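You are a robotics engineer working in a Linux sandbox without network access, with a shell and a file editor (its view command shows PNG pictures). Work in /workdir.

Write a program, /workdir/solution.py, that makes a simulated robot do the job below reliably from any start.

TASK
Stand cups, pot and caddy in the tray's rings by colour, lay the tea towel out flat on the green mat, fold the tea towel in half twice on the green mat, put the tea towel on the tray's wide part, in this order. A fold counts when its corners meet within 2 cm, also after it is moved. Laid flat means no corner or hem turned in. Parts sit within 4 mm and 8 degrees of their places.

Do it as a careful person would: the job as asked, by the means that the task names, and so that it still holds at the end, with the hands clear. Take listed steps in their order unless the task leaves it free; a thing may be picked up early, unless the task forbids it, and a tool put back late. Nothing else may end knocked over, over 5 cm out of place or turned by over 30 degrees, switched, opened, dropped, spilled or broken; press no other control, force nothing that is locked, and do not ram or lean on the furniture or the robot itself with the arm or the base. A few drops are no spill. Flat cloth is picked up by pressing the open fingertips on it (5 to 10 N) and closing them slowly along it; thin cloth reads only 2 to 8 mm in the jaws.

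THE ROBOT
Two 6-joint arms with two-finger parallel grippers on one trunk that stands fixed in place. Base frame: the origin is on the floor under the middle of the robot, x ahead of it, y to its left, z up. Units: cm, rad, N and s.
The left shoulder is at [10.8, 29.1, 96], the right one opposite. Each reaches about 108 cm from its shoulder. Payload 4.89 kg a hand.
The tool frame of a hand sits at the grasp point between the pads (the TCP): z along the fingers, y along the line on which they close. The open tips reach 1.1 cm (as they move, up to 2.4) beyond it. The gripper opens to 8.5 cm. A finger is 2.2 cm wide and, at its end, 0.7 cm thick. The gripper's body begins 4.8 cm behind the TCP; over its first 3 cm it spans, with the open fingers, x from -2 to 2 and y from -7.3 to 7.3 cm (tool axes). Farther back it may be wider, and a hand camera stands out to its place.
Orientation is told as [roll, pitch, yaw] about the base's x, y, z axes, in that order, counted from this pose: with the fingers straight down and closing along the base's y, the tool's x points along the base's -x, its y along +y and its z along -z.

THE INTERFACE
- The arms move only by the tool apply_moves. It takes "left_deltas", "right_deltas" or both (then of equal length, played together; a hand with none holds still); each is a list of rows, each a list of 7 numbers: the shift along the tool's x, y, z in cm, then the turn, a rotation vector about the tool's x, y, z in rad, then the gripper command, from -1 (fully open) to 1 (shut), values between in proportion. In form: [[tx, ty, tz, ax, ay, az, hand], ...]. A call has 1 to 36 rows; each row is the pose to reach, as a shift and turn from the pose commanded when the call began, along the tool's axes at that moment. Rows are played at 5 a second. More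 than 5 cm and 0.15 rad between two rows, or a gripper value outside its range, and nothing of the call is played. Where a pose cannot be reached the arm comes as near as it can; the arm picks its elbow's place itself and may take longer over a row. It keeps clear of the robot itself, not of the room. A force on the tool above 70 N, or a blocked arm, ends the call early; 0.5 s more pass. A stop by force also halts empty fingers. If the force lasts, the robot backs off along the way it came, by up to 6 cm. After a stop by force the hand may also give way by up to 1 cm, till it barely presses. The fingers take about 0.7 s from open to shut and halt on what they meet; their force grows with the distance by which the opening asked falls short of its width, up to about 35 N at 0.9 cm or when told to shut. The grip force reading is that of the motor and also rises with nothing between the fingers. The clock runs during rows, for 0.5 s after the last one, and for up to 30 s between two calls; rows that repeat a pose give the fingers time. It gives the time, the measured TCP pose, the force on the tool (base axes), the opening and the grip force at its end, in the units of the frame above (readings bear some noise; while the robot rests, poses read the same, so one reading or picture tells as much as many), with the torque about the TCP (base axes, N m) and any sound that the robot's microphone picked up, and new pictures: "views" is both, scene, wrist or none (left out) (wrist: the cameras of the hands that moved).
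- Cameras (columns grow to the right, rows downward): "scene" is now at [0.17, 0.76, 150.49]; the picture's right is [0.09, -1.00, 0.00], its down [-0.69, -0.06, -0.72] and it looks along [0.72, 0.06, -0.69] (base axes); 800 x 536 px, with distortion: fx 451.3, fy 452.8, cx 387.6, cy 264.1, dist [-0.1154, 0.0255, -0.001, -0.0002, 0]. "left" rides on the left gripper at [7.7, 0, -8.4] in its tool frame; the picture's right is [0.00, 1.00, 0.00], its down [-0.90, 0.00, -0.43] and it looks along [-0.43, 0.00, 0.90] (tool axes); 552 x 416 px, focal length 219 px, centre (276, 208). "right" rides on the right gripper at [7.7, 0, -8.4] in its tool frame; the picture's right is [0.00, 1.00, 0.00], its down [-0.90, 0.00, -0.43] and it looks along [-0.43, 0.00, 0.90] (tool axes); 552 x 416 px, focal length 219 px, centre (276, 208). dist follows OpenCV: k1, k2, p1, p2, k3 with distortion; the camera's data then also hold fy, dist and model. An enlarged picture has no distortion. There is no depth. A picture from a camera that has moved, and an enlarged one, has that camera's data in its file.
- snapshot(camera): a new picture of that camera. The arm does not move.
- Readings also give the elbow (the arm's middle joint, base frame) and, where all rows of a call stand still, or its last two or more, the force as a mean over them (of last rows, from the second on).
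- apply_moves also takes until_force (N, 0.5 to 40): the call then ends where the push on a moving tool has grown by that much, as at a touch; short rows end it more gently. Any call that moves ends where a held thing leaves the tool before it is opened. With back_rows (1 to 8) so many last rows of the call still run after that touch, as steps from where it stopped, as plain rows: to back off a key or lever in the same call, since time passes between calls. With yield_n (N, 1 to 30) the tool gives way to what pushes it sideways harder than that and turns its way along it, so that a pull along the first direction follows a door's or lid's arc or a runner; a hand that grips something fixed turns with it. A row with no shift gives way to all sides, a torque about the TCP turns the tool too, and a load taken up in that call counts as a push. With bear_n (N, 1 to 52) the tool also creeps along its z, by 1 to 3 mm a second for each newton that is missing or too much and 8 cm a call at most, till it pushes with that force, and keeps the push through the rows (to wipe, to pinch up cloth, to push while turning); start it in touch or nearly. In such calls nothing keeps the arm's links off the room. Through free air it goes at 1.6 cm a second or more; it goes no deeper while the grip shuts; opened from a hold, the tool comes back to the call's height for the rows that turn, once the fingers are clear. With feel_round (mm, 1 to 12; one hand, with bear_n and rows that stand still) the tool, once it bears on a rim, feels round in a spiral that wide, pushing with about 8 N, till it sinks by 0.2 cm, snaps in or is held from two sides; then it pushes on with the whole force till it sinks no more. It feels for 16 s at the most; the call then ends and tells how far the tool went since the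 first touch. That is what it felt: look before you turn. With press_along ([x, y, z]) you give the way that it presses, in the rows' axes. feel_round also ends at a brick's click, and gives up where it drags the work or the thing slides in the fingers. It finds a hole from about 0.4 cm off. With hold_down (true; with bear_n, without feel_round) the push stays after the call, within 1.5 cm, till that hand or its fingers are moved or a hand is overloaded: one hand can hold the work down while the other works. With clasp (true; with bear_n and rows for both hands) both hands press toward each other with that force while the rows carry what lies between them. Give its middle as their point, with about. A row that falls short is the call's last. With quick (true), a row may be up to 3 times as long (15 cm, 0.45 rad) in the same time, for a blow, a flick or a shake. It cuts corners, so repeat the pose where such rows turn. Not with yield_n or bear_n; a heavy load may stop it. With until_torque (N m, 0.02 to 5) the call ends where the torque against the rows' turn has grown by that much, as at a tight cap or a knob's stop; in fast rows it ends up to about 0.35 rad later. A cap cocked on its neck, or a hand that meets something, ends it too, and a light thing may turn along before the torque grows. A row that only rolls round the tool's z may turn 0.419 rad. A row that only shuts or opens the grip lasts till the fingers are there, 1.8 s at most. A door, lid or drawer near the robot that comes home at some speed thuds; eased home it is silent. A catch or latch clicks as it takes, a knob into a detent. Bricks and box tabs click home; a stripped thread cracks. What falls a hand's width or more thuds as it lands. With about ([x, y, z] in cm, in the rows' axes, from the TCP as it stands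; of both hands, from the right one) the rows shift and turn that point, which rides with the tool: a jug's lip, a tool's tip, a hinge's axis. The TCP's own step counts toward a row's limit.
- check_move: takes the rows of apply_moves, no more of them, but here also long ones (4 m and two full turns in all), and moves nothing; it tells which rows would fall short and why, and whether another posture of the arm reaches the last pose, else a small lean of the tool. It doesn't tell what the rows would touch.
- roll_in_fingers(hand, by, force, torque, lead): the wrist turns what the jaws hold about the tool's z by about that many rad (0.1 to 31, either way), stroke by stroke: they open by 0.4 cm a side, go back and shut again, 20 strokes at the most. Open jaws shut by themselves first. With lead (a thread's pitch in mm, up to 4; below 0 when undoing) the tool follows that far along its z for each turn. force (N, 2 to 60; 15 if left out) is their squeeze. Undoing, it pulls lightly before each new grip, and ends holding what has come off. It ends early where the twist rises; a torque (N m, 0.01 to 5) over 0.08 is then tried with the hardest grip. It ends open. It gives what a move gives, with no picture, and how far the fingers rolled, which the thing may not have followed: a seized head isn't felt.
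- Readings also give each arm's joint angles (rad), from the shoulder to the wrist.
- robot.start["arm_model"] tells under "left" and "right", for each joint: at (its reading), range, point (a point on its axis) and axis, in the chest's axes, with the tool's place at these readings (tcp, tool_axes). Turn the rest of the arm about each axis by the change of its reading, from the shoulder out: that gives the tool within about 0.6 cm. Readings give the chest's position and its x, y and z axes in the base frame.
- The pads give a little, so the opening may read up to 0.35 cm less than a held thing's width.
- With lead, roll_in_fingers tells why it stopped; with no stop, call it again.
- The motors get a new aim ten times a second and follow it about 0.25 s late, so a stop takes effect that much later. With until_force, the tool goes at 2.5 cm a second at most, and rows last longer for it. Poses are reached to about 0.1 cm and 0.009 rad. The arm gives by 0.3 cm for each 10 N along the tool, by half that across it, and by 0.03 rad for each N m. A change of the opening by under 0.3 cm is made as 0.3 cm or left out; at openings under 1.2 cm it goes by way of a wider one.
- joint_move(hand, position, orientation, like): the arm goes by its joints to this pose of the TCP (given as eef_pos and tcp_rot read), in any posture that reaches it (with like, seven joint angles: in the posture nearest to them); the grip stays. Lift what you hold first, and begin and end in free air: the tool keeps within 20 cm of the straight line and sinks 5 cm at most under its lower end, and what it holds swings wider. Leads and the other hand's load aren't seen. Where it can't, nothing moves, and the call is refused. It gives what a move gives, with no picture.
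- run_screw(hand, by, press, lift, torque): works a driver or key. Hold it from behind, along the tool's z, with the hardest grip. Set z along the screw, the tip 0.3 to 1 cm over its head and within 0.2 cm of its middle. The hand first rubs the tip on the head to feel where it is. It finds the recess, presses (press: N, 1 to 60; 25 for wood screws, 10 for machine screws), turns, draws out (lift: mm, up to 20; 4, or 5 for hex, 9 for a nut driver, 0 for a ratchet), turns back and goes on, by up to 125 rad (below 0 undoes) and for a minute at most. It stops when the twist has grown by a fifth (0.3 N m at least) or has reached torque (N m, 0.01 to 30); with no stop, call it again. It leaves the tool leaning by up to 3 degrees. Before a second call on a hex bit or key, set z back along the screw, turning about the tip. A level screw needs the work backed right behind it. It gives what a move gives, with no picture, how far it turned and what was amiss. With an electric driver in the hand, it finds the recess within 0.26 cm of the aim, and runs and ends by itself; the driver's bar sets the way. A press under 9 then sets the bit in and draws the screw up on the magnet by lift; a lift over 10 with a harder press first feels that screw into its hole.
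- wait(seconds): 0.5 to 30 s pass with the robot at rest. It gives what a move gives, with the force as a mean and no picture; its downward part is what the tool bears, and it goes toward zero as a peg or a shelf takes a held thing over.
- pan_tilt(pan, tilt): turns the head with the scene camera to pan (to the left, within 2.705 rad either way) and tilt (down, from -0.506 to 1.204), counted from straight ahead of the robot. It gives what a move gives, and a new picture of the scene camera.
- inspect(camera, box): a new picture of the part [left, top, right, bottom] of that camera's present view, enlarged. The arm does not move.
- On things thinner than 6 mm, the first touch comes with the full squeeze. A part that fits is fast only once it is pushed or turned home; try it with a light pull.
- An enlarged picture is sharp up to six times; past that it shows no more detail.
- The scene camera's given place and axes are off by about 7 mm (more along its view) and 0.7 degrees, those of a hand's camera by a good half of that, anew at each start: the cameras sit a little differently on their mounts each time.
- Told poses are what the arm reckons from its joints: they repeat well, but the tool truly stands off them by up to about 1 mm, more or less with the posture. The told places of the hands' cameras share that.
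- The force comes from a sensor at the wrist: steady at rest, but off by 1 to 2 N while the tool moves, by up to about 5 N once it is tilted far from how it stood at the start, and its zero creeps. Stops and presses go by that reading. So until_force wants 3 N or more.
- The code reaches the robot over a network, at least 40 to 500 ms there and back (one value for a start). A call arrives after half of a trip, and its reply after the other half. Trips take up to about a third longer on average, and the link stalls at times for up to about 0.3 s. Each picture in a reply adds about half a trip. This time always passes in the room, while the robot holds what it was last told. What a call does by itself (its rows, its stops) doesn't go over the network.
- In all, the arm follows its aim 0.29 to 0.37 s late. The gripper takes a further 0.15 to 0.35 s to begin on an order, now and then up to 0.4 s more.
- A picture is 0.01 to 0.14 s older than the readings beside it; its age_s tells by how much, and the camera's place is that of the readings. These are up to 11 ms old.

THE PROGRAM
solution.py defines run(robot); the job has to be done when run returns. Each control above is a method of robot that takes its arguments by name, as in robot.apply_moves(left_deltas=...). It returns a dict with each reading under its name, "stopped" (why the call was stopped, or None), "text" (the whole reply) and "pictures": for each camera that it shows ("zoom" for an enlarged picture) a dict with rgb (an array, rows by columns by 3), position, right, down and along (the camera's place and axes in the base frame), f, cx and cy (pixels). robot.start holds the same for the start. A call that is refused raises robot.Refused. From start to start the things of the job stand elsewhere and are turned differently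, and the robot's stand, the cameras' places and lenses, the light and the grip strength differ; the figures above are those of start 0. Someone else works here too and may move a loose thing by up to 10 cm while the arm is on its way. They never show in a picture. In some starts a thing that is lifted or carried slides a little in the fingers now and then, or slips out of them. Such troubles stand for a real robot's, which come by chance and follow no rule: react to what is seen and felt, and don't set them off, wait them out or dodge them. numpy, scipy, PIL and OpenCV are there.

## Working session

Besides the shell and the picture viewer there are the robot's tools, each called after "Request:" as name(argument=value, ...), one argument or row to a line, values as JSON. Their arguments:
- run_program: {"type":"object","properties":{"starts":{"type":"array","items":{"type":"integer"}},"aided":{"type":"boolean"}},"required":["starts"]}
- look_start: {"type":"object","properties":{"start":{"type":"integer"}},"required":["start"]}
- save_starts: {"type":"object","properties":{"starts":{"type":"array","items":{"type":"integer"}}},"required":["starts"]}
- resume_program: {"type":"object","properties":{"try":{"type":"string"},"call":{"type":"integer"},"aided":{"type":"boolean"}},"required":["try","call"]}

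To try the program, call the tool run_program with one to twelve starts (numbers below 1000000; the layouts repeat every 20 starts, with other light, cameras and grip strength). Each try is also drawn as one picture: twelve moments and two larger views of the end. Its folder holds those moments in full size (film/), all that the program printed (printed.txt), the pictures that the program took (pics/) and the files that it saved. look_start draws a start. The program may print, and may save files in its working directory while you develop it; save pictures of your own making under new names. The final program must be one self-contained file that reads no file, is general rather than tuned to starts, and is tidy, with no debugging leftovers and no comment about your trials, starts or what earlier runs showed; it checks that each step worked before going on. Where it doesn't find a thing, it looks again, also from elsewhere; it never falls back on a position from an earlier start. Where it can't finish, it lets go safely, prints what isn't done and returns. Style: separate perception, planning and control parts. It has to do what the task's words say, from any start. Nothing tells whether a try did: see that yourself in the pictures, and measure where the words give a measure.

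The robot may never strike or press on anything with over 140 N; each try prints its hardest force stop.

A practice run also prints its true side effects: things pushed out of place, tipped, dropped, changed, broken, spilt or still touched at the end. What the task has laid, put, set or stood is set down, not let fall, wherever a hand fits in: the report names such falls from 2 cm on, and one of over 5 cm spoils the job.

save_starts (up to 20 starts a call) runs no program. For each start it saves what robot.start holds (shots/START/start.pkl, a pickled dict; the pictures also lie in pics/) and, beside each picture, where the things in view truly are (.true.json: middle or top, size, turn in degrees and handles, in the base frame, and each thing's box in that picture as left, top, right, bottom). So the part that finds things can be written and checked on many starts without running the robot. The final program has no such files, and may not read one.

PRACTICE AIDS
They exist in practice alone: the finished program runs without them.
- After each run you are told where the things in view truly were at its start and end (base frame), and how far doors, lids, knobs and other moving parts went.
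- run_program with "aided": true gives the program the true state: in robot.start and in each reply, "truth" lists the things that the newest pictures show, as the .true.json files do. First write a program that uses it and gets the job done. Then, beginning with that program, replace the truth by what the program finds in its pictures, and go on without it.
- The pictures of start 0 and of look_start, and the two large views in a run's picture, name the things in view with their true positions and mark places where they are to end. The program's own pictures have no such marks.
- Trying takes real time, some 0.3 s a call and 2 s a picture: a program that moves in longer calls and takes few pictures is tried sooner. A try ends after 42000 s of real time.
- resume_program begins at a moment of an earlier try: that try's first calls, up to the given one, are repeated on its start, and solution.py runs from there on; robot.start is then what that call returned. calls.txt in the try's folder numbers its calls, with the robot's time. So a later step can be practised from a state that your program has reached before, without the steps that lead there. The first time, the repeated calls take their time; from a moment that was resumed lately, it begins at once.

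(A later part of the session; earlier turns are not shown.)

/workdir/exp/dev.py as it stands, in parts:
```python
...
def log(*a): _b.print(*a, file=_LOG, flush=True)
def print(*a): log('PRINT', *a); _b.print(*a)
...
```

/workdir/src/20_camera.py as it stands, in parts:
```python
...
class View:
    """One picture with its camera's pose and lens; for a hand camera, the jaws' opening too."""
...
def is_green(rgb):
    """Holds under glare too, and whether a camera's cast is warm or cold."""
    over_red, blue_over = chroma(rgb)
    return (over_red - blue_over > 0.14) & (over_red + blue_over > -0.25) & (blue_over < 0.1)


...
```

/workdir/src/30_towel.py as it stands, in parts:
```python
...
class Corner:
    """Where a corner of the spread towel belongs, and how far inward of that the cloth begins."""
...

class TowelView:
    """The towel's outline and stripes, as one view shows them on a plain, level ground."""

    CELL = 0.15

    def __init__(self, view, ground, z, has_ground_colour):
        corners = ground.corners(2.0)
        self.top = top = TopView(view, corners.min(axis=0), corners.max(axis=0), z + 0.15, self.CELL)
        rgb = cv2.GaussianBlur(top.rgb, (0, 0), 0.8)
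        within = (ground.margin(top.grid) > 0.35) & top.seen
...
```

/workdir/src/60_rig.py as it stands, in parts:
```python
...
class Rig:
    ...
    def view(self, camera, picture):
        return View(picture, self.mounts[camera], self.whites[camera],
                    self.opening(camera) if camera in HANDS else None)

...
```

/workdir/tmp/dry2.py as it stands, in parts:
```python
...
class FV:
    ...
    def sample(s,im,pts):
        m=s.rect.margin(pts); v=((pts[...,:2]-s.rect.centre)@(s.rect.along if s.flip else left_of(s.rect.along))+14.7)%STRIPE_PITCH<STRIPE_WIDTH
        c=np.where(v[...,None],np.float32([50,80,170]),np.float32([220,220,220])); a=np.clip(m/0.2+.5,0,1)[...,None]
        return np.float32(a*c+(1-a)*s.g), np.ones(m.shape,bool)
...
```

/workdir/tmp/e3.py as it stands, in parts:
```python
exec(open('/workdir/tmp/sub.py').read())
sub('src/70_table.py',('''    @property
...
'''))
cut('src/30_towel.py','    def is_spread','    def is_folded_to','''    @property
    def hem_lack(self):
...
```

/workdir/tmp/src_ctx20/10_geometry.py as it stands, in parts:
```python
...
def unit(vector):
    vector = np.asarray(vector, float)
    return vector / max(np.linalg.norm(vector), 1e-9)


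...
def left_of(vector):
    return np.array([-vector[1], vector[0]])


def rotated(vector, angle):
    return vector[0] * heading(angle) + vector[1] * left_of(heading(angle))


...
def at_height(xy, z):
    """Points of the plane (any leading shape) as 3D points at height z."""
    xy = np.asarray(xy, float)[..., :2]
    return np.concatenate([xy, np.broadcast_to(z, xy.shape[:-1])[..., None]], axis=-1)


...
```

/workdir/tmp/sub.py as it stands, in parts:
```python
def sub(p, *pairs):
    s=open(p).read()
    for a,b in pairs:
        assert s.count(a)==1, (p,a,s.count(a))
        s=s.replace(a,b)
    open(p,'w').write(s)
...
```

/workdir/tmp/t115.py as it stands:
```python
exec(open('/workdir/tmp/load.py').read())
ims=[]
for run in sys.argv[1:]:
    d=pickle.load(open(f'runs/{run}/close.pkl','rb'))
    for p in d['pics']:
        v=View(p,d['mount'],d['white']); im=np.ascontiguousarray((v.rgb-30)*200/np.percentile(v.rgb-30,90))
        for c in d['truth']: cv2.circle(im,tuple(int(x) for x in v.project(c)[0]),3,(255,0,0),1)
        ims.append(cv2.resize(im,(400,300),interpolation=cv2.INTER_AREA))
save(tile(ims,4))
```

```bash
cd /workdir && cat src/75_flat.py src/74_towel.py && cat exp/w2.py exp/dev.py
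```

```text
# ======================================================================================
# The job: laying the towel flat. Each step takes a look at it and returns a new one.
# ======================================================================================

def lies_spread(towel, table, hem_leeway=1.0):
    """Whether the towel shows its full size and lies across the mat, within easy reach."""
    return (towel.is_spread(hem_leeway) and abs(towel.quadrangle.bearing - math.pi / 2) < 0.35
            and towel.quadrangle.point(0, 0)[0] < flat_middle(table)[0] + 6.0)


def lies_flat(towel, table, corner_leeway=CORNER_LEEWAY):
    return lies_spread(towel, table) and towel.corner_lack <= corner_leeway


def slide_into_place(rig, table, towel, way):
    goal = flat_middle(table) + TOWEL_WIDTH / 2 * way
    slide_cloth(rig, plan_slide(rig.arms, towel, way, goal[0], table.z), PINCH_OPENING, table.clear_z)
    return look_at_mat(rig, table)


def roll_out_hems(rig, table, towel, first_way):
    """Slides a nearly open towel to and fro until no long hem is turned under."""
    for way, least_share in ((first_way, 0.7), (-first_way, 0.87), (first_way, 0.87)):
        if lies_spread(towel, table) or towel.area < least_share * TOWEL_AREA:
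            break
        towel = slide_into_place(rig, table, towel, way)
    return towel


def hang_over_edge(rig, table, towel, overhang, middle_y):
    strokes = plan_overhang(rig.arms, towel.quadrangle, table.edge_x, overhang, middle_y, table.z + 0.15)
    slide_cloth(rig, strokes, WIDE_OPENING, table.clear_z)
    return look_at_mat(rig, table)


def smooth_corners(rig, table, towel):
    """Lays down corners that stand up, which hardly shows from above, or that lie on top."""
    if not towel.is_spread():
        return towel
    for pair in ((3, 0), (2, 1)):
        corners = {hand: towel.corners[index] for hand, index in zip(HANDS, pair)}
        scoop_cloth(rig, {hand: plan_scoop(rig.arms[hand], corner,
                                           table.z + (0.1 if corner.is_turned_in else 0.4))
                          for hand, corner in corners.items()}, table.clear_z)
    return look_at_mat(rig, table)


def crimp_corners(rig, table, towel):
    """Pinches corners that keep springing up along their fold, which bends them the other way."""
    if not towel.is_spread():
        return towel
    for hand, corner in zip(("right", "right", "left", "left"), towel.corners):
        if corner.is_turned_in:
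            stroke = plan_scoop(rig.arms[hand], corner, table.z + 0.1, astride=True)
            scoop_cloth(rig, {hand: stroke}, table.clear_z, crimp=True)
    return look_at_mat(rig, table)


def strip_near_hem(rig, table, towel):
    """Lets the near hem hang over the table's edge and draws it back over it, which turns it and
    its corners out."""
    if towel.is_spread() and not any(towel.corners[index].is_turned_in for index in (0, 3)):
        return towel
    overhang = np.clip(2 * towel.hem_lack + 1.7, OVERHANG, 8.5)
    towel = hang_over_edge(rig, table, towel, overhang, table.mat.centre[1])
    return slide_into_place(rig, table, towel, AHEAD)


def bring_far_hem_near(rig, table, towel):
    """Turns the towel round on the mat if its far hem or a far corner is turned in."""
    if towel.is_spread() and not any(towel.corners[index].is_turned_in for index in (1, 2)):
        return towel
    for goal in (flat_middle(table) + 4.5 * AHEAD, flat_middle(table)):
        if towel.is_open:
            strokes = plan_quarter_turn(rig.arms, towel.quadrangle, goal, table.z)
            slide_cloth(rig, strokes, PINCH_OPENING, table.clear_z)
            towel = look_at_mat(rig, table)
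    return roll_out_hems(rig, table, towel, -AHEAD)


def square_up(rig, table, towel):
    for _ in range(4):
        if lies_spread(towel, table) and towel.quadrangle.skew > 0.6:
            strokes = plan_squaring(rig.arms, towel.quadrangle, table.z)
            slide_cloth(rig, strokes, PINCH_OPENING, table.clear_z, 0.25)
            towel = look_at_mat(rig, table)
    return towel


def make_neat(rig, table, towel, corner_leeway):
    """Turns a nearly spread towel's hems and corners out, squares it and smooths it."""
    for cure in (strip_near_hem, smooth_corners, bring_far_hem_near, strip_near_hem, smooth_corners,
                 crimp_corners, strip_near_hem, smooth_corners):
        if lies_spread(towel, table, 4.0) and not lies_flat(towel, table):
            towel = cure(rig, table, towel)
    for step in (square_up, smooth_corners):
        if lies_flat(towel, table, corner_leeway):
            towel = step(rig, table, towel)
    return towel


def lay_flat(rig, table, tea_set, deadline):
    """Works on the towel until a fresh look shows it flat and square; returns its outline.

    When time runs short, a corner that no cure keeps from curling up a little is put up with.
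    """
    misses, ways, just_laid, setbacks = Misses(), [None], True, 0
    while rig.time < deadline and setbacks < 20:
        corner_leeway = CORNER_LEEWAY if rig.time < deadline - 600 else 2 * CORNER_LEEWAY
        try:
            towel = look_at_mat(rig, table)
            if just_laid:
                just_laid = False
                if ways[-1] is not None:
                    towel = roll_out_hems(rig, table, towel, -ways[-1])
                towel = make_neat(rig, table, towel, corner_leeway)
            if lies_flat(towel, table, corner_leeway):
                if not lies_flat(towel, table):
                    print("A corner of the towel keeps curling up.")
                return towel.quadrangle
            if towel.area < 120:
                fetch_towel(rig, table, tea_set, misses)
                ways = [None]
            else:
                ways.append(open_further(rig, table, towel, misses, ways))
            misses, just_laid = Misses(), True
        except Trouble as trouble:
            print(f"Looking again: {trouble}.")
            free_hands(rig, table)
            setbacks += 1
    raise Trouble("the towel could not be laid flat")


# ======================================================================================
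# The job: bringing the towel onto the mat and spreading it
# ======================================================================================

def flat_middle(table):
    """Where the spread towel's middle is meant to be: on the mat's near part, in easy reach."""
    return np.array([table.near_x + 4.0 + TOWEL_WIDTH / 2, table.mat.centre[1]])


def look_at_mat(rig, table):
    """The towel as the right hand's camera sees it from above the mat; once it is spread, the head
    checks its corners too."""
    def seen_by(camera):
        return TowelView(rig.look(camera, at_height(frame.corners(), table.z)), table.mat, table.z, is_green)

    middle = flat_middle(table) + 1.5 * AHEAD
    rig.move({"left": [Pose([table.near_x + 5.0, table.left_y + 22.0, table.z + 24.0], -0.6)],
              "right": [rig.arms["right"].viewpoint(at_height(middle, table.z), 52.0)]})
    frame = Rectangle(middle + 2.0 * AHEAD, LEFTWARD, table.mat.length + 4, 48.0)
    towel = seen_by("right")
    if towel.is_spread():
        towel.compare_corners(seen_by("scene"))
    return towel


def draw_out(rig, table, hand, pinch):
    """Lifts the pinched towel till it hangs freely and draws it out across the mat."""
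    other = HANDS[1 - HANDS.index(hand)]
    hang = math.hypot(TOWEL_LENGTH, TOWEL_WIDTH) - 3.0
    travel = hang + (7.0 if hand == "left" else 0.0)  # the table is free only on the tray's side
    last = np.array([table.near_x + 7.0, table.mat.centre[1] - SIDE[hand] * 20.5])
    turned = turn_between(pinch.ridge, TRAIL[hand])
    rig.rise([other], table.z + 20, BRISK)
    rig.park([other])
    carry_cloth(rig, {hand: [
        pinch.at(pinch.spot, table.z + 12), pinch.at(pinch.spot, table.z + hang + 1, turned / 2),
        *(pinch.at(last + (travel - gone) * TRAIL[hand], table.z + height, turned)
          for gone, height in laying_track(hang - 1.0, travel, 1.6))]}, 4.0)
    release_cloth(rig, [hand], table.clear_z)


def find_stripes(rig, table):
    """The hand on whose side the towel lies, and its stripes as that hand sees them from close by.

    The hands look first where the head sees stripes, then over both ends of the table.
    """
    rig.park(HANDS)
    view = rig.look("scene")
    seen = {hand: stripe_spots(view, *table.clear_of_wall(*side), table.z + 2.0)
            for hand, side in zip(HANDS, (table.tray_side, table.other_side))}
    hand = "right" if len(seen["right"]) > 2 * len(seen["left"]) + 10 else "left"
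    guesses = [(hand, seen[hand].mean(axis=0))] if len(seen[hand]) > 3 else []
    guesses += [("left", table.mat.centre + (-10.0, 45.0)), ("right", table.mat.centre - (10.0, 25.0))]
    for hand, middle in guesses:
        for standoff in (46.0, 30.0):
            rig.go(hand, rig.arms[hand].viewpoint(at_height(middle, table.z), standoff, 0.0, -0.2))
            spots = stripe_spots(rig.look(hand), *table.clear_of_wall(middle - 30, middle + 30),
                                 table.z + 1.0, 0.25)
            if len(spots) < 40:
                break
            middle = spots[SIDE[hand] * (spots[:, 1] - np.median(spots[:, 1])) >= 0].mean(axis=0)
        else:
            return hand, spots
        rig.park([hand])
    raise Trouble("the towel was not found")


def fetch_towel(rig, table, tea_set, misses):
    """Brings the towel onto the mat from wherever it lies."""
    hand, spots = find_stripes(rig, table)
    pinch = plan_fetch(rig.arms, hand, spots, tea_set.obstacles_for(None), misses)
    if pinch is None:
        raise Trouble("the fingers cannot get at the towel")
    misses.places.append(pinch.spot)
    take_cloth(rig, {hand: pinch}, table.clear_z)
    draw_out(rig, table, hand, pinch)


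def spread_out(rig, table, pinches, way):
    """Lifts the towel with both hands, pulls it taut and lays it out.

    Returns the way it went, or None if it turned out to be held by its diagonal. Then it is laid
    toward the robot, with its tips drawn in so that they stay on the mat.
    """
    take_cloth(rig, pinches, table.clear_z)
    hold, hang, travel, middle = Hold(pinches), TOWEL_WIDTH - 3.4, 38.0, flat_middle(table)
    hold.span -= 1.5
    carry_cloth(rig, hold.paths(hold.lifting(middle, math.pi / 2, table.z, hang + 2.8)), 4.0)
    hold.span = pull_taut(rig, math.hypot(TOWEL_LENGTH, TOWEL_WIDTH), 0.3) - 0.5
    by_diagonal = hold.span > TOWEL_LENGTH
    way = -AHEAD if by_diagonal else way
    stations = [(middle + (gone - travel + 16.0) * way, table.z + height, math.pi / 2)
                for gone, height in laying_track(hang, travel, 2.0, 16.0)]
    carry_cloth(rig, hold.paths(stations[:1]), STEADY)
    carry_cloth(rig, hold.paths(stations[1:]), STEADY)
    if by_diagonal:
        hold.span = TOWEL_LENGTH - 1.0
        carry_cloth(rig, hold.paths(stations[-1:]), GENTLE)
    release_cloth(rig, HANDS, table.clear_z)
    return None if by_diagonal else way


def open_further(rig, table, towel, misses, ways):
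    """Takes the towel on the mat by two tips if two are far enough apart, else by one.

    Returns the way in which both hands laid it out by a hem, if they did. `ways` lists that for
    the lifts so far; what has been tried several times over makes way for something else.
    """
    repeated = [way for way in ways[-2:] if way is not None]
    pinches, way = plan_spread(rig.arms, towel, table.z, misses, sum(repeated, np.zeros(2)) / 3)
    if pinches and (towel.is_open or len(ways) % 6):
        misses.places += [pinch.spot for pinch in pinches.values()]
        return spread_out(rig, table, pinches, way)
    lift = plan_lift(rig.arms, towel, table.z, misses)
    if lift is None:
        raise Trouble("no tip of the towel is within reach")
    hand, pinch = lift
    misses.places.append(pinch.spot)
    take_cloth(rig, {hand: pinch}, table.clear_z)
    draw_out(rig, table, hand, pinch)
    return None


def free_hands(rig, table):
    """After a mishap: lets go of the towel, laying it down first if a hand has it in the air."""
    aloft = [hand for hand in HANDS if holds_cloth(rig, hand) and rig.tip(hand)[2] > table.z + 4][:1]
    release_cloth(rig, [hand for hand in HANDS if hand not in aloft and (
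        holds_cloth(rig, hand) or rig.tip(hand)[2] < table.z + 6)], table.clear_z)
    for hand in aloft:
        over_table = np.maximum(rig.tip(hand)[:2], (table.near_x + 8.0, -math.inf))
        pinch = Pinch(rig.arms[hand], over_table, TRAIL[hand], 0.0, rig.pose(hand))
        try:
            draw_out(rig, table, hand, pinch)
        except Trouble:
            release_cloth(rig, [hand], table.clear_z)
# logs what the head sees of the corners at each look at a spread or folded towel
def _cstat(tw):
    q = tw.quadrangle; mg = q.margin(tw.outline)
    jut = [-mg[np.linalg.norm(tw.outline - c, axis=1) < 5].min(initial=9) for c in q.corners]
    lacks = []
    for place, following in q.sides:
        ways = np.array([rotated(unit(following - place), a) for a in np.linspace(0.35, 1.22, 30)])
        lacks.append(((tw.outline - place) @ ways.T).min(axis=0).max())
    return f"lack {np.round(lacks, 2).tolist()} jut {np.round(jut, 2).tolist()} skew {q.skew:.1f} d {q.depths} b {q.breadths}"
def _true_corners():
    if 'tea towel' not in TRUTH: return ''
    c = np.array(TRUTH['tea towel']['own_corners']); return c[np.argsort([angle_of(p[:2] - c[:, :2].mean(0)) for p in c])].tolist()
_cc = TowelView.compare_corners
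def _cc2(self, other):
    try: log('   > CORNERS hand', _cstat(self), '| head', _cstat(other), '| true', _true_corners())
    except Exception as e: log('   > CORNERS failed', e)
    return _cc(self, other)
TowelView.compare_corners = _cc2
_lam = look_at_mat
def look_at_mat(rig, table):
    tw = _lam(rig, table)
    try:
        if tw.is_folded_to(TOWEL_WIDTH, TOWEL_LENGTH / 2, 2.5) and (tw.area > 600 or 300 < tw.area < 380):
            v = rig.look('scene', at_height(Rectangle.around(tw.outline).corners(5.0), table.z))
            log('   > FOLDED hand', _cstat(tw), '| head', _cstat(TowelView(v, table.mat, table.z, is_green)), '| true', _true_corners())
        elif 300 < tw.area < 380 and tw.is_folded_to(TOWEL_LENGTH / 2, TOWEL_WIDTH / 2, 2.5):
            v = rig.look('scene', at_height(Rectangle.around(tw.outline).corners(5.0), table.z))
            log('   > FOLDED hand', _cstat(tw), '| head', _cstat(TowelView(v, table.mat, table.z, is_green)), '| true', _true_corners())
    except Exception as e: log('   > FOLDED failed', e)
    return tw

# ---------------- development wrapper (not part of the final program) ----------------
import time as _time, pickle as _pickle, traceback as _tb, builtins as _b, os as _os
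np.set_printoptions(precision=2, suppress=True, linewidth=200)
_LOG = open('log.txt', 'a'); _b.print('WALL', _time.strftime('%H:%M:%S'), file=_LOG); _T0 = _time.time(); TRUTH = {}; CAP = [4300]
START = int(_os.getcwd().split('start')[-1].split('_')[0]) if 'start' in _os.getcwd() else -1
def log(*a): _b.print(*a, file=_LOG, flush=True)
def print(*a): log('PRINT', *a); _b.print(*a)
class _Spy:
    def __init__(s, robot):
        s.r = robot; s.start = robot.start; s.Refused = robot.Refused; s.n = 0; s.pics = 0; s.note(robot.start)
    def note(s, reply):
        t = reply.get('truth')
        if t:
            TRUTH['all'] = t
            for x in t: TRUTH[x['name']] = x
    def __getattr__(s, name):
        def call(**kw):
            if _time.time() - _T0 > CAP[0]: raise RuntimeError('dev time cap')
            s.n += 1; r = getattr(s.r, name)(**kw); s.note(r)
            if name in ('snapshot', 'inspect'):
                s.pics += 1; t = TRUTH.get('tea towel', {})
                log(f"{s.n:3d} pic {kw['camera']}", 'towel', t.get('own_corners'), t.get('lies_open'), t.get('top_z'))
            else:
                hs = [h for h in HANDS if h + '_deltas' in kw]
                n = len(kw[hs[0] + '_deltas']) if hs else 0
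                log(f"{s.n:3d} real {_time.time()-_T0:4.0f} t {r['time']:5.1f} n{n}", *[f"{h[0]} {r[h+'_eef_pos']} {np.array(r[h+'_tcp_rot'])} F{r[h+'_ft_force']} w{r[h+'_width']} g{r[h+'_gripper_force']}" for h in hs],
                    (r['stopped'] or '')[:70], *[x[:150] for x in r['text'].split('\n') if 'reach' in x or 'short' in x or 'sound' in x])
            return r
        return call
def _traced(name, show):
    f = globals().get(name)
    if f is None: return
    def g(*a, **k):
        r = f(*a, **k)
        try: log('   >', name, show(r, *a))
        except Exception as e: log('   >', name, 'show failed', e)
        return r
    globals()[name] = g
_NM = {'cup': 'small tea cup', 'pot': 'sugar pot', 'caddy': 'tea caddy'}
def _err(t):
    c = [x for x in TRUTH.get('all', []) if x['name'] == _NM[t.kind.name]]
    if not c: return ''
    x = min(c, key=lambda x: distance(x['centre'][:2], t.middle[:2]))
    return f"err {t.middle - x['centre']} tilt {x['tilt']}"
def _d(t): return f"{t.kind.name} {np.round(t.middle, 2)} tilt {math.degrees(t.tilt):.0f} az {math.degrees(angle_of(t.axis)):.0f} sc {t.score:.2f} {_err(t)}"
def _terr(t):
    x = TRUTH.get('tea tray')
    return x and f"err {t.centre - x['centre'][:2]} {math.degrees(wrap(t.yaw - math.radians(x['yaw']))):.1f}"
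_depth = [0]
_traced('touch_table', lambda r, *a: r)
_traced('calibrate_mount', lambda r, *a: (r[0], r[1].centre, round(r[2], 2)))
_traced('survey_tea_set', lambda r, *a: ' | '.join(map(_d, r.things)))
_traced('refine_tray', lambda r, *a: (r[0].centre, round(r[1], 2), _terr(r[0])))
_traced('plan_carry', lambda r, *a: (a[1].kind.name, a[1].middle, a[2].middle, round(a[2].tilt, 1), r and np.array([r.cost, r.grasp.lean, r.pick_spin, r.goal_spin])))
_traced('refine_held', lambda r, *a: (_d(r), 'shift', r.middle - a[1].middle))
_traced('find_likely', lambda r, *a: ' | '.join(map(_d, r)))
_traced('find_pose', lambda r, *a: (len(a[0]), _d(r)))
_rt = refine_place
def refine_place(views, *a, **k):
    r = _rt(views, *a, **k)
    if len(views) == 1: log('   > refine_place', _d(r), 'shift', r.middle - a[0].middle)
    return r
_P = lambda ps: ps and {h: p and (p.spot, 'yaw', round(p.pose.yaw, 2), 'lean', p.pose.lean, 'op', p.opening) for h, p in ps.items()}
_traced('plan_spread', lambda r, *a: (_P(r[0]), r[1]))
_traced('plan_lift', lambda r, *a: r and _P({r[0]: r[1]}))
_traced('plan_fetch', lambda r, *a: _P({a[1]: r}))
_traced('plan_crease', lambda r, *a: _P(r))
_traced('plan_slide', lambda r, *a: {h: [p.position[:2] for p in v] for h, v in r.items()})
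_traced('pull_taut', lambda r, *a: r)
_traced('sight_far_corner', lambda r, *a: f"('{a[2]}' {a[3]} {r} {tc().tolist() if TRUTH else ''}")
_traced('take_hem', lambda r, *a: (r, [a[0].opening(h) for h in a[1]]))
_traced('table_edge_x', lambda r, *a: r)
_traced('lay_flat', lambda r, *a: 'FLAT ' + _tz())
_traced('fold_first', lambda r, *a: 'HALF ' + _tz())
_traced('fold_second', lambda r, *a: 'PACKET ' + _tz())
_traced('look_at_wide_part', lambda r, *a: 'TRAY ' + _tz())
_traced('plan_squaring', lambda r, *a: {h: [p.position[:2] for p in v] for h, v in r.items()})
_N = [0]
def _tz(): t = TRUTH.get('tea towel'); return str((t['own_corners'], t['lies_open'], t['top_z'])) if t else ''
def tc(): return np.array(TRUTH['tea towel']['own_corners'])[:, :2]
def _spread():
    if 'tea towel' not in TRUTH: return ''
    c = tc()
    return f"SPREAD {np.round([distance(c[i], c[j]) for i, j in ((0, 1), (2, 3), (0, 3), (1, 2), (0, 2), (1, 3))], 1)}"
def draw_towel(tw, k=1):
    im = np.clip(tw.top.rgb * tw.top.seen[..., None], 0, 255).astype(np.uint8).copy(); tips = tw.tips() if len(tw.outline) else []
    P = lambda p: tuple(int(round(v)) for v in ((p - tw.top.low) / tw.CELL)[::-1])
    for t in tips:
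        c = (255, 0, 0) if t.likeness > .6 else (255, 160, 0)
        cv2.line(im, P(t.place), P(t.place + 3 * t.along), c, 1)
    if 'tea towel' in TRUTH:
        for c in tc(): cv2.circle(im, P(c), 2, (255, 0, 255), 1)
    im = np.ascontiguousarray(im[::-1, ::-1]); H, W = im.shape[:2]
    for t in tips:
        x, y = P(t.place - 2 * unit(t.along + t.across)); cv2.putText(im, f"{t.likeness:.2f}".replace('0.', '.'), (W - x - 14, H - y + 4), 0, 0.4, (255, 255, 255))
    _N[0] += 1; cv2.putText(im, f"{START}/{_N[0]}", (4, 14), 0, 0.5, (255, 255, 0)); cv2.imwrite(f'top{_N[0]:02d}.png', im[:, :, ::-1])
    r = tw.quadrangle if len(tw.outline) and tw.area > 200 else None
    return f"top{_N[0]} area {tw.area:.0f} " + (f"{r.point(0, 0)} d{r.depths} b{r.breadths} skew {r.skew:.1f} dir {math.degrees(angle_of(r.point(0, 1) - r.point(0, -1))):.0f} mf {r.misfit(tw.outline):.1f} lack {np.round([c.lack for c in tw.corners], 1)} " if r else '') + _spread()
_traced('look_at_mat', lambda r, *a: draw_towel(r))
_traced('look_at_wide_part', lambda r, *a: draw_towel(r))
def _staged(name):
    f = globals().get(name)
    if f is None: return
    def g(*a, **k):
        log('STAGE', name, 'after call', a[0].robot.n)
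        if name == 'fold_onto_tray': _keep(a[0], a[1], tea_set=_pack(a[2]))
        return f(*a, **k)
    globals()[name] = g
for _n in 'fold_onto_tray fetch_towel spread_out slide_into_place open_further fold_first fold_second put_on_tray grip_closed_end hang_over_edge smooth_corners bring_far_hem_near crimp_corners strip_near_hem square_up make_neat free_hands make_way seat_tea_set withdraw'.split(): _staged(_n)
def _pack(ts): return dict(tray=ts.tray.__dict__, kinds=[k.name for k in ts.kinds], things=[(t.kind.name, t.foot) for t in ts.things], spots=ts.towel_spots, z=ts.table.z, mat=ts.table.mat.__dict__)
def _unpack(d):
    K = {k.name: k for k in KINDS}
    return TeaSet(Table(d['z'], Rectangle(**d['mat'])), Tray(**d['tray']), [K[n] for n in d['kinds']], [Thing(K[n], f, UP) for n, f in d['things']], d['spots'])
def _keep(rig, table, **more):
    _pickle.dump(dict(start={k: v for k, v in rig.robot.start.items() if k in ('arm_model', 'chest position', 'pictures')}, mounts=rig.mounts, whites=rig.whites, z=table.z, mat=table.mat.__dict__, **more), open('state.pkl', 'wb'))
def _restore(robot, folder):
    st = _pickle.load(open(f'/workdir/runs/{folder}/state.pkl', 'rb'))
    robot.start = dict(robot.start, **st['start']); rig = Rig(robot); rig.mounts, rig.whites = st['mounts'], st['whites']
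    rig.asked = {h: (0.0 if rig.opening(h) < 1.5 else rig.opening(h)) for h in HANDS}
    return rig, Table(st['z'], Rectangle(**st['mat']), st['mat']['centre'][0] - 29.0), st
#EXTRA#
_run = run
def run(robot):
    try: _run(_Spy(robot))
    except BaseException:
        log(_tb.format_exc()); _b.print('DEV-EXC', _tb.format_exc().splitlines()[-1]); raise SystemExit(1)
    log('END real', round(_time.time() - _T0))
```

```bash
cd /workdir && cat src/20_camera.py && sed -n 1,153p src/60_rig.py && python3 tmp/t115.py 050_start203
```

```text
# ======================================================================================
# Perception: cameras
# ======================================================================================

FULLY_OPEN = 8.5


class View:
    """One picture with its camera's pose and lens; for a hand camera, the jaws' opening too."""

    def __init__(self, picture, mount=np.zeros(6), white=np.ones(3), opening=None):
        told_axes = np.array([picture["right"], picture["down"], picture["along"]], float).T
        self.axes = told_axes @ turn(mount[3:])
        self.position = np.array(picture["position"], float) + told_axes @ mount[:3]
        self.focal = np.array([picture["f"], picture.get("fy", picture["f"])], float)
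        self.centre = np.array([picture["cx"], picture["cy"]], float) - 0.5
        self.distortion = np.array(picture.get("dist", np.zeros(5)), float)
        self.raw, self.white, self.opening = picture["rgb"], white, opening

    def rgb(self):
        """The picture without the camera's colour cast."""
        return np.float32(self.raw / self.white)

    def project(self, points):
        """Pixels of the points, and whether each is in the picture and clear of the hand."""
        local = (np.asarray(points, float) - self.position) @ self.axes
        flat = local[..., :2] / np.maximum(local[..., 2:], 1e-3)
        x, y = flat[..., 0], flat[..., 1]
        seen = (local[..., 2] > 0) & (x * x + y * y < 2.5)
        if self.opening is not None:
            seen &= ~self.behind_hand(x, y)
        if self.distortion.any():
            k1, k2, p1, p2, k3 = self.distortion
            r2 = np.minimum(x * x + y * y, 2.5)
            radial = 1 + r2 * (k1 + r2 * (k2 + r2 * k3))
            flat = np.stack([x * radial + 2 * p1 * x * y + p2 * (r2 + 2 * x * x),
                             y * radial + p1 * (r2 + 2 * y * y) + 2 * p2 * x * y], axis=-1)
        pixels = flat * self.focal + self.centre
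        seen &= ((pixels >= 0) & (pixels <= np.array(self.raw.shape[1::-1]) - 1)).all(axis=-1)
        return pixels, seen

    def behind_hand(self, x, y):
        """Whether the hand that carries this camera hides these directions of view."""
        gap = 0.087 * self.opening / 2 - 0.05
        outer = gap + 0.2 + 1.2 * np.maximum(y - 0.12, 0) + 2.0 * np.maximum(y - 0.3, 0)
        return (y > 0.68) | ((y > 0.12) & (np.abs(x) > gap) & (np.abs(x) < outer))

    def sample(self, image, points):
        """Values of an image of this view at the points, and which of them are seen."""
        pixels, seen = self.project(points)
        listed = np.float32(pixels).reshape(-1, 2)
        padded = np.resize(listed, (-(-len(listed) // 1024), 1024, 2))
        values = cv2.remap(image, padded, None, cv2.INTER_LINEAR)
        values = values.reshape(-1, *image.shape[2:])[:len(listed)]
        return values.reshape(seen.shape + image.shape[2:]), seen


class TopView:
    """A rectangular piece of a level plane as if seen from straight above."""

    def __init__(self, view, low, high, z, cell):
        self.low, self.cell = np.asarray(low, float), cell
        shape = np.ceil((np.asarray(high) - self.low) / cell).astype(int)
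        self.grid = self.place(np.moveaxis(np.indices(shape), 0, -1))
        self.rgb, self.seen = view.sample(view.rgb, at_height(self.grid, z))

    def place(self, index):
        return self.low + np.asarray(index) * self.cell

    def lookup(self, image, points):
        """Values of an image on this grid at the nearest cells; zero beyond its border."""
        index = np.rint((np.asarray(points)[..., :2] - self.low) / self.cell).astype(int)
        inside = ((index >= 0) & (index < image.shape[:2])).all(axis=-1)
        index = index * inside[..., None]
        return image[index[..., 0], index[..., 1]] * inside


def chroma(rgb):
    """Log ratios green to red and blue to green: colour apart from brightness."""
    logs = np.log(np.maximum(rgb, 0) + 6.0)
    return logs[..., 1] - logs[..., 0], logs[..., 2] - logs[..., 1]


def is_green(rgb):
    """Holds under glare too, and whether a camera's cast is warm or cold."""
    over_red, blue_over = chroma(rgb)
    return (over_red - blue_over > 0.14) & (over_red + blue_over > -0.25) & (blue_over < 0.1)


def is_blue(rgb):
    over_red, blue_over = chroma(rgb)
    return (blue_over > 0.2) & (over_red > 0.1)


def is_red(rgb):
    over_red, blue_over = chroma(rgb)
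    return (over_red < -0.55) & (blue_over > -0.45)


def is_white(rgb):
    over_red, blue_over = chroma(rgb)
    return (np.abs(over_red + 0.03) < 0.13) & (np.abs(blue_over + 0.02) < 0.15)


def is_wood(rgb):
    over_red, blue_over = chroma(rgb)
    return (np.abs(over_red + 0.2) < 0.17) & (np.abs(blue_over + 0.42) < 0.28)


def is_brownish(rgb):
    return chroma(rgb)[1] < -0.1


def rough_cast(rgb):
    """A camera's colour cast, if the brightest parts of its picture are truly white."""
    colours = np.float32(rgb).reshape(-1, 3)
    bright = colours[colours.min(axis=1) >= np.percentile(colours.min(axis=1), 92)]
    return np.median(bright / np.maximum(bright.mean(axis=1, keepdims=True), 1), axis=0)


def disc(radius):
    size = 2 * int(round(radius)) + 1
    return cv2.getStructuringElement(cv2.MORPH_ELLIPSE, (size, size))


def opened(mask, radius):
    return cv2.morphologyEx(np.uint8(mask), cv2.MORPH_OPEN, disc(radius)) > 0


def closed(mask, radius):
    return cv2.morphologyEx(np.uint8(mask), cv2.MORPH_CLOSE, disc(radius)) > 0


def heaviest_patch(mask, weight=None):
    """The connected part of a mask with the most cells, or with the most weight."""
    labels, count = ndimage.label(mask)
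    if count == 0:
        return mask
    sums = np.bincount(labels.ravel(), (mask if weight is None else weight & mask).ravel())
    return (labels == np.argmax(sums)) & mask


# ======================================================================================
# Control: arms, grippers and cameras
# ======================================================================================

BRISK, STEADY, GENTLE = 4.8, 3.0, 1.0
PARKED = {"left": Pose([48.0, 62.0, 104.0]), "right": Pose([50.0, -50.0, 104.0])}


class Rig:
    """The robot, commanded in poses of the base frame. Paces are in cm a row."""

    def __init__(self, robot):
        self.robot, self.reply = robot, robot.start
        self.arms = {hand: Arm(robot.start, hand) for hand in HANDS}
        self.asked = {hand: min(FULLY_OPEN, self.opening(hand)) for hand in HANDS}
        self.carries_thing = False
        self.lenses = dict(robot.start["pictures"])
        self.mounts = {camera: np.zeros(6) for camera in self.lenses}
        self.whites = {camera: rough_cast(picture["rgb"]) for camera, picture in self.lenses.items()}

    def call(self, control, **arguments):
        try:
            return getattr(self.robot, control)(**arguments)
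        except self.robot.Refused as refusal:
            raise Trouble(f"{control} was refused ({refusal})") from None

    def pose(self, hand):
        axes = Rotation.from_euler("xyz", self.reply[hand + "_tcp_rot"]).as_matrix() @ TOOL_DOWN
        return Pose.from_axes(self.reply[hand + "_eef_pos"], axes,
                              self.arms[hand].rough_yaw(self.reply[hand + "_joint angles"]))

    @property
    def time(self):
        return self.reply["time"]

    def opening(self, hand):
        return self.reply[hand + "_width"]

    def tip(self, hand):
        return self.pose(hand).place_of(tip_reach(self.opening(hand)) * UP)

    @staticmethod
    def row(base, pose, opening):
        return [*map(float, (pose.position - base.position) @ base.axes),
                *map(float, Rotation.from_matrix(base.axes.T @ pose.axes).as_rotvec()),
                float(1 - 2 * opening / FULLY_OPEN)]

    def play(self, rows, openings=None, **options):
        """Plays rows of poses, in as many calls as it takes; tells whether they all ran.

        A call also ends where an arm lags a little or cloth drops off the fingers. The rows are
        then taken up from there.
        """
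        first, total = 0, min(map(len, rows.values()), default=0)
        while first < total:
            bases = {hand: self.pose(hand) for hand in rows}
            indices = list(itertools.takewhile(
                lambda index: all(bases[hand].turn_to(rows[hand][index]) < 2.4 for hand in rows),
                range(first, min(first + 36, total))))
            self.reply = self.call("apply_moves", **options, **{hand + "_deltas": [
                self.row(bases[hand], rows[hand][index], openings[index] if openings else self.asked[hand])
                for index in indices] for hand in rows})
            stopped = self.reply["stopped"]
            if stopped and (self.carries_thing or "left the tool" not in stopped):
                return False
            gaps = [max(self.pose(hand).gap_to(rows[hand][index]) for hand in rows) for index in indices]
            if not stopped and min(gaps) > 1.6:
                raise Trouble("an arm fell short of a pose")
            ran_out = not stopped and gaps[-1] < max(min(gaps) + 0.1, 1.0)
            first = indices[-1] + 1 if ran_out else max(indices[np.argmin(gaps)], first + 1)
        return True

    def move(self, paths, pace=BRISK):
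        """Moves one hand or both together along lists of poses."""
        paths = {hand: [self.pose(hand), *map(self.arms[hand].eased, path)]
                 for hand, path in paths.items()}
        if paths and not self.play(path_rows(paths, pace)):
            raise Trouble(self.reply["stopped"])

    def go(self, hand, *poses, pace=BRISK):
        self.move({hand: poses}, pace)

    def go_until_touch(self, hand, *poses, pace, force=4.0):
        """Moves along poses; tells whether the hand met something on the way."""
        return not self.play(path_rows({hand: [self.pose(hand), *poses]}, pace), until_force=force)

    def feel_for_hole(self, hand):
        """Presses what the hand holds down and feels round until it sinks."""
        pose = self.pose(hand)
        self.play({hand: [pose] * 2}, bear_n=8.0, feel_round=5.0,
                  press_along=[*map(float, -UP @ pose.axes)])

    def preset(self, hands, opening):
        """Asks for an opening that the jaws take during the next move."""
        self.asked.update({hand: opening for hand in hands})
        self.carries_thing = False

    def grip(self, hands, opening):
        """Sets the opening of the hands' jaws and waits for them."""
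        self.preset(hands, opening)
        self.play({hand: [self.pose(hand)] for hand in hands})

    def shut_on_ground(self, hands, press):
        """Shuts the jaws slowly and with their tips pressing down."""
        for _ in range(3):
            count = round(max(map(self.opening, hands)) / 0.45) + 1
            deltas = {}
            for hand in hands:
                pose, first = self.pose(hand), min(self.opening(hand), FULLY_OPEN)
                steps = [first, first, *np.linspace(first, 0.0, count), 0.0]
                deltas[hand + "_deltas"] = [self.row(pose, pose, step * (step > 1.25)) for step in steps]
            self.reply = self.call("apply_moves", **deltas, bear_n=press)
            if not self.reply["stopped"]:
                break
        self.preset(hands, 0.0)

    def rise(self, hands, z, pace=STEADY):
        """Lifts the hands that are lower than z straight up to that height."""
        poses = {hand: self.pose(hand) for hand in hands}
        self.move({hand: [pose.raised_to(z)] for hand, pose in poses.items()
                   if pose.position[2] < z - 1}, pace)

    def park(self, hands):
        self.move({hand: [PARKED[hand]] for hand in hands if self.pose(hand).gap_to(PARKED[hand]) > 2})

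    def turn_head(self, pan, tilt):
        self.reply = self.call("pan_tilt", pan=pan, tilt=tilt)
        self.lenses["scene"] = self.reply["pictures"]["scene"]

    def picture(self, camera, framing=None):
        """A new picture; enlarged round the points of framing, if they are given."""
        if framing is None:
            return self.call("snapshot", camera=camera)["pictures"][camera]
        lens = self.lenses[camera]
        if camera in HANDS:
            pose = self.pose(camera)
            axes = zip(("right", "down", "along"), CAMERA_AXES @ pose.axes.T)
            lens = dict(lens, position=pose.place_of(CAMERA_PLACE), **dict(axes))
        pixels = View(lens, self.mounts[camera]).project(framing)[0]
        size = np.array(lens["rgb"].shape[1::-1])
        half = size / 2 * np.clip((np.ptp(pixels, axis=0) / size).max(), 0.17, 0.98)
        middle = np.clip((pixels.min(axis=0) + pixels.max(axis=0)) / 2, half, size - half)
        box = [int(round(value)) for value in (*(middle - half), *(middle + half))]
        return self.call("inspect", camera=camera, box=box)["pictures"]["zoom"]

    def view(self, camera, picture):
        return View(picture, self.mounts[camera], self.whites[camera],
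                    self.opening(camera) if camera in HANDS else None)

    def look(self, camera, framing=None):
        return self.view(camera, self.picture(camera, framing))
```

View /workdir/tmp/m.png

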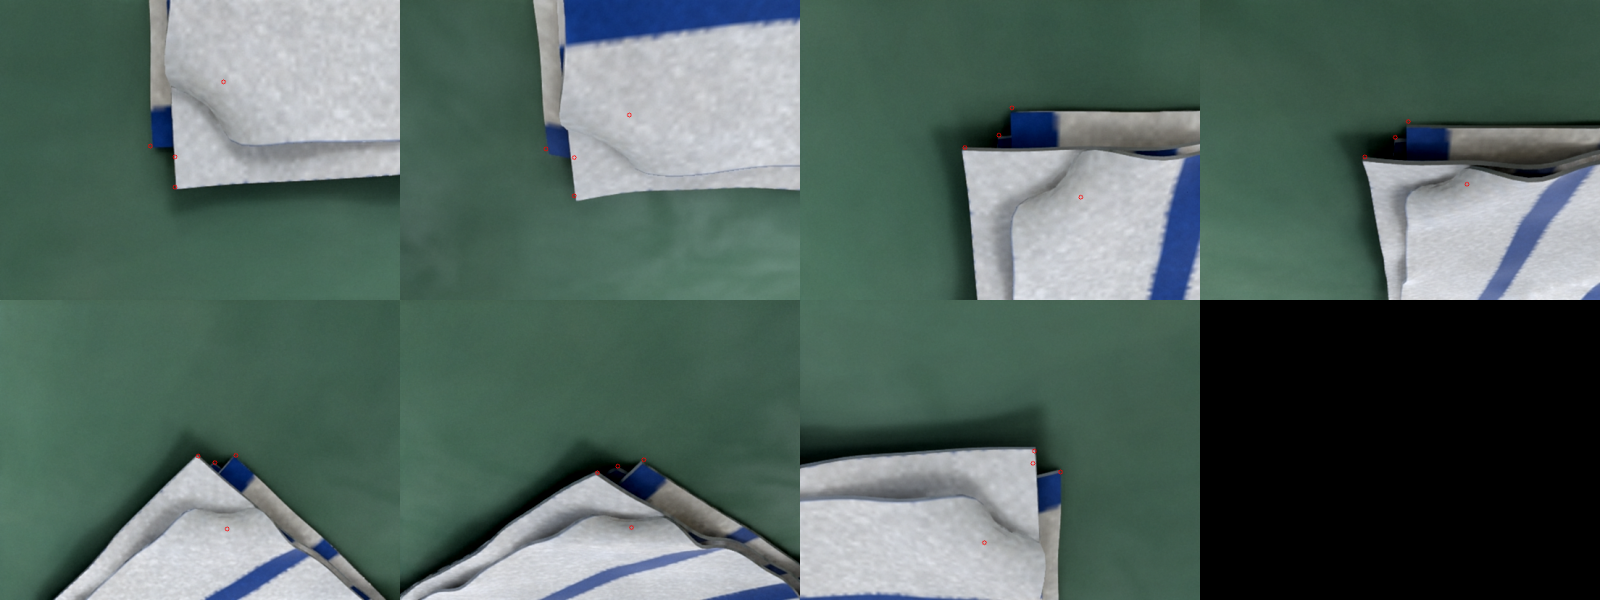

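```bash
cd /workdir && cat src/10_geometry.py | sed -n 95,195p && cat > tmp/e1.py <<'EOF'
exec(open('/workdir/tmp/sub.py').read())
sub('src/30_towel.py', ('''class TowelView:
''', '''def slant_edge(view, corner, z, cell=0.05):
    """The contrast of the clearest edge that runs slantwise across a corner of the folded towel.

    Hems and stripes run along its sides; such an edge shows that a layer's corner is turned in.
    """
    depths, runs = np.arange(0.8, 3.6, cell)[:, None, None], np.arange(-2.0, 2.0, cell)[:, None]
    contrasts = []
    for angle in (-0.2, 0.0, 0.2):
        inward = rotated(corner.inward, angle)
        rgb = view.sample(view.rgb, at_height(corner.place + depths * inward + runs * left_of(inward), z))[0]
        shades = np.log(cv2.GaussianBlur(rgb, (0, 0), 1.5).mean(axis=2))
        steps = (shades[6:] - shades[:-6]) * ~is_green(rgb)[:-6]
        contrasts += [ndimage.percentile_filter(sign * steps, 15, (1, 29), mode="constant").max()
                      for sign in (1, -1)]
    return max(contrasts)


class TowelView:
'''))
EOF
python3 tmp/e1.py && ./build.sh && cat > tmp/t116.py <<'EOF'
exec(open('/workdir/tmp/load.py').read())
d=pickle.load(open('runs/050_start203/close.pkl','rb'))
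c=d['corner']
for p in d['pics']:
    v=View(p,d['mount'],d['white'])
    place=c[:2]-(-1,1)
    print([round(slant_edge(v, Corner(place+off, unit(np.array(w,float)),0), c[2]+0.3),3) for off,w in (((0,0),(-1,1)),((0,2.5),(-1,1)),((-2.5,0),(-1,1)),((0,4),(-1,-1)))])
EOF
python3 tmp/t116.py
```

```text
    def turn_to(self, other):
        """An upper bound on the angle turned on the way to another pose."""
        return abs(other.yaw - self.yaw) + distance(other.lean, self.lean)

    def gap_to(self, other):
        return distance(self.position, other.position) + 5.0 * self.turn_to(other)


@dataclass
class Rectangle:
    centre: np.ndarray
    along: np.ndarray
    length: float
    width: float

    @classmethod
    def around(cls, points):
        """The smallest rectangle round the points; `along` follows its longer side."""
        centre, (first, second), degrees = cv2.minAreaRect(np.float32(points))
        along = heading(math.radians(degrees))
        if first < second:
            first, second, along = second, first, left_of(along)
        return cls(np.array(centre), along, first, second)

    def point(self, along, across):
        """The point at these shares (-1 to 1) of the half length and half width."""
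        return (self.centre + along * self.length / 2 * self.along
                + across * self.width / 2 * left_of(self.along))

    def corners(self, grown=0.0):
        return np.array([self.point(a, b) + grown * (a * self.along + b * left_of(self.along))
                         for a, b in ((-1, -1), (1, -1), (1, 1), (-1, 1))])

    def margin(self, points):
        """How far inside the outline each point lies; negative outside."""
        offset = np.asarray(points, float)[..., :2] - self.centre
        return np.minimum(self.length / 2 - np.abs(offset @ self.along),
                          self.width / 2 - np.abs(offset @ left_of(self.along)))


@dataclass
class Quadrangle:
    """Four corners: near right, far right, far left, near left."""
    corners: np.ndarray

    @classmethod
    def fitting(cls, points):
        """The quadrangle whose sides pass closest to the points of an outline."""
        rough = Rectangle.around(points).corners()
        rough = np.roll(rough, -np.argmin(rough.sum(axis=1)), axis=0)
        fit = optimize.least_squares(lambda values: cls(values.reshape(4, 2)).margin(points),
                                     rough.ravel(), loss="soft_l1", f_scale=0.2)
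        return cls(fit.x.reshape(4, 2))

    @property
    def sides(self):
        return list(zip(self.corners, np.roll(self.corners, -1, axis=0)))

    @property
    def depths(self):
        """The lengths of the right and of the left side."""
        return np.array([distance(*side) for side in self.sides[0::2]])

    @property
    def breadths(self):
        """The lengths of the far and of the near side."""
        return np.array([distance(*side) for side in self.sides[1::2]])

    @property
    def diagonals(self):
        """Both diagonals, the shorter one first, each as its left end and its right end."""
        return sorted((self.corners[[2, 0]], self.corners[[3, 1]]), key=lambda ends: distance(*ends))

    @property
    def heading(self):
        """The direction from the near side's middle to the far side's."""
        return angle_of(self.point(1, 0) - self.point(-1, 0))

    @property
    def bearing(self):
        """The direction from the right side's middle to the left side's."""
        return angle_of(self.point(0, 1) - self.point(0, -1))

    @property
    def skew(self):
        return distance(*self.diagonals[1]) - distance(*self.diagonals[0])

    def point(self, ahead, aside):
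        """The point at these shares (-1 to 1) of the way from the middle to the far and left side."""
        return np.array([(1 + a * ahead) * (1 + b * aside) / 4
                         for a, b in ((-1, -1), (1, -1), (1, 1), (-1, 1))]) @ self.corners

    def margin(self, points):
        """How far inside the outline each point lies; negative outside."""
        return np.min([(points - a) @ left_of(unit(b - a)) for a, b in self.sides], axis=0)

    def misfit(self, points):
        """How far at most an outline strays from the sides, away from the corners."""
        away = np.linalg.norm(points[:, None] - self.corners, axis=2).min(axis=1) > 6.0
        return np.abs(self.margin(points[away])).max(initial=0.0)
3085 solution.py
[np.float32(0.183), np.float32(0.066), np.float32(nan), np.float32(0.013)]
[np.float32(0.094), np.float32(0.507), np.float32(0.062), np.float32(0.02)]
[np.float32(0.222), np.float32(nan), np.float32(0.134), np.float32(0.019)]
[np.float32(0.302), np.float32(0.113), np.float32(0.28), np.float32(0.047)]
[np.float32(0.183), np.float32(0.071), np.float32(0.156), np.float32(0.06)]
[np.float32(0.348), np.float32(0.126), np.float32(0.275), np.float32(0.173)]
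[np.float32(0.229), np.float32(0.084), np.float32(nan), np.float32(0.126)]/workdir/src/30_towel.py:74: RuntimeWarning: divide by zero encountered in log
  shades = np.log(cv2.GaussianBlur(rgb, (0, 0), 1.5).mean(axis=2))
/workdir/src/30_towel.py:75: RuntimeWarning: invalid value encountered in subtract
  steps = (shades[6:] - shades[:-6]) * ~is_green(rgb)[:-6]
```

```bash
cd /workdir && ls runs/049_start203 | head -40; ls runs/049_start203/pics | tail -8; ls runs/049_start203/film | head -20; tail -3 runs/049_start203/calls.txt | cut -c1-300; python3 tmp/t96.py 049
```

```text
calls.txt
film
film.png
log.txt
pics
printed.txt
solution.py
state.pkl
top01.png
top02.png
top03.png
top04.png
top05.png
top06.png
top07.png
top08.png
top09.png
top10.png
top11.png
top12.png
top13.png
top14.png
top15.png
top16.png
top17.png
top18.png
361_left.json
361_left.png
369_zoom.json
369_zoom.png
371_left.json
371_left.png
373_left.json
373_left.png
00_0s.png
01_23s.png
02_72s.png
03_100s.png
04_127s.png
05_185s.png
06_237s.png
07_334s.png
08_417s.png
09_519s.png
10_738s.png
11_811s.png
325 800.6 s apply_moves
326 800.7 s snapshot
327 810.5 s apply_moves
49_start200 F z[0.1 0.1 0.1 0.1] tz0.9 l[0.1 0.7 0.2 0.4] | H 0.8 0.9 tz1.2 l[0.2 0.2] mf0.2 | P 1.4 | T 1.2
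49_start201 F z[0.1 0.1 0.1 0.1] tz0.8 l[0.2 0.5 0.2 0.4] | H 0.5 0.8 tz1.1 l[0.3 0.2] mf0.2 | P 0.8 | T 0.9
49_start202 F z[0.1 0.2 0.1 0.8] tz0.8 l[0.3 0.1 0.2 0.8] | H 0.7 0.8 tz1.1 l[0.3 0.4] mf0.2 | P 1.8 | T 1.9
49_start203 F z[0.1 0.1 0.1 0.1] tz0.9 l[0.2 0.3 0.2 0.3] | H 0.6 0.5 tz1.4 l[0.2 0.3] mf0.1 | P 3.1 | T 3.5
49_start215 F z[0.1 0.1 0.1 0.1] tz1.5 l[0.5 0.8 0.6 0.4] | H 0.5 1.4 tz1.7 l[0.2 0.2] mf0.1 | P 1.5 | T 1.9
49_start216 F z[0.6 1.5 0.1 0.3] tz1.5 l[0.5 0.2 0.1 0.4] | H 0.8 2.1 tz1.7 l[0.4 0.2] mf0.1 | P 1.4 | T 1.6
49_start217 F z[0.2 0.1 0.1 0.2] tz0.7 l[0.4 0.3 0.2 0.5] | H 0.5 0.9 tz1.1 l[0.2 0.5] mf0.2 | P 1.2 | T 1.3
049_start84 F z[0.4 0.1 0.1 0.5] tz0.7 l[0.3 0.3 0.3 0.8] | H 0.8 0.4 tz1.3 l[0.4 0.2] mf0.3 | P 1.5 | T 1.4
049_start89 F z[0.1 0.1 0.3 0.1] tz0.8 l[0.3 0.3 0.2 0.6] | H 2.4 1.2 tz1.5 l[0.4 0.7] mf0.1 | P 1.3 | T 1.3
049_start91 F z[0.1 0.3 0.1 0.1] tz0.5 l[0.5 0.2 0.4 0.3] | H 0.3 0.4 tz0.9 l[0.3 0.4] mf0.2 | P 0.7 | T 0.9
049_start93 F z[0.1 2.  0.2 0.1] tz2.0 l[ 0.5 -0.1  0.1  0.5] | H 0.5 2.2 tz2.2 l[0.5 0.4] mf0.2 | P 1.2 | T 1.4
```

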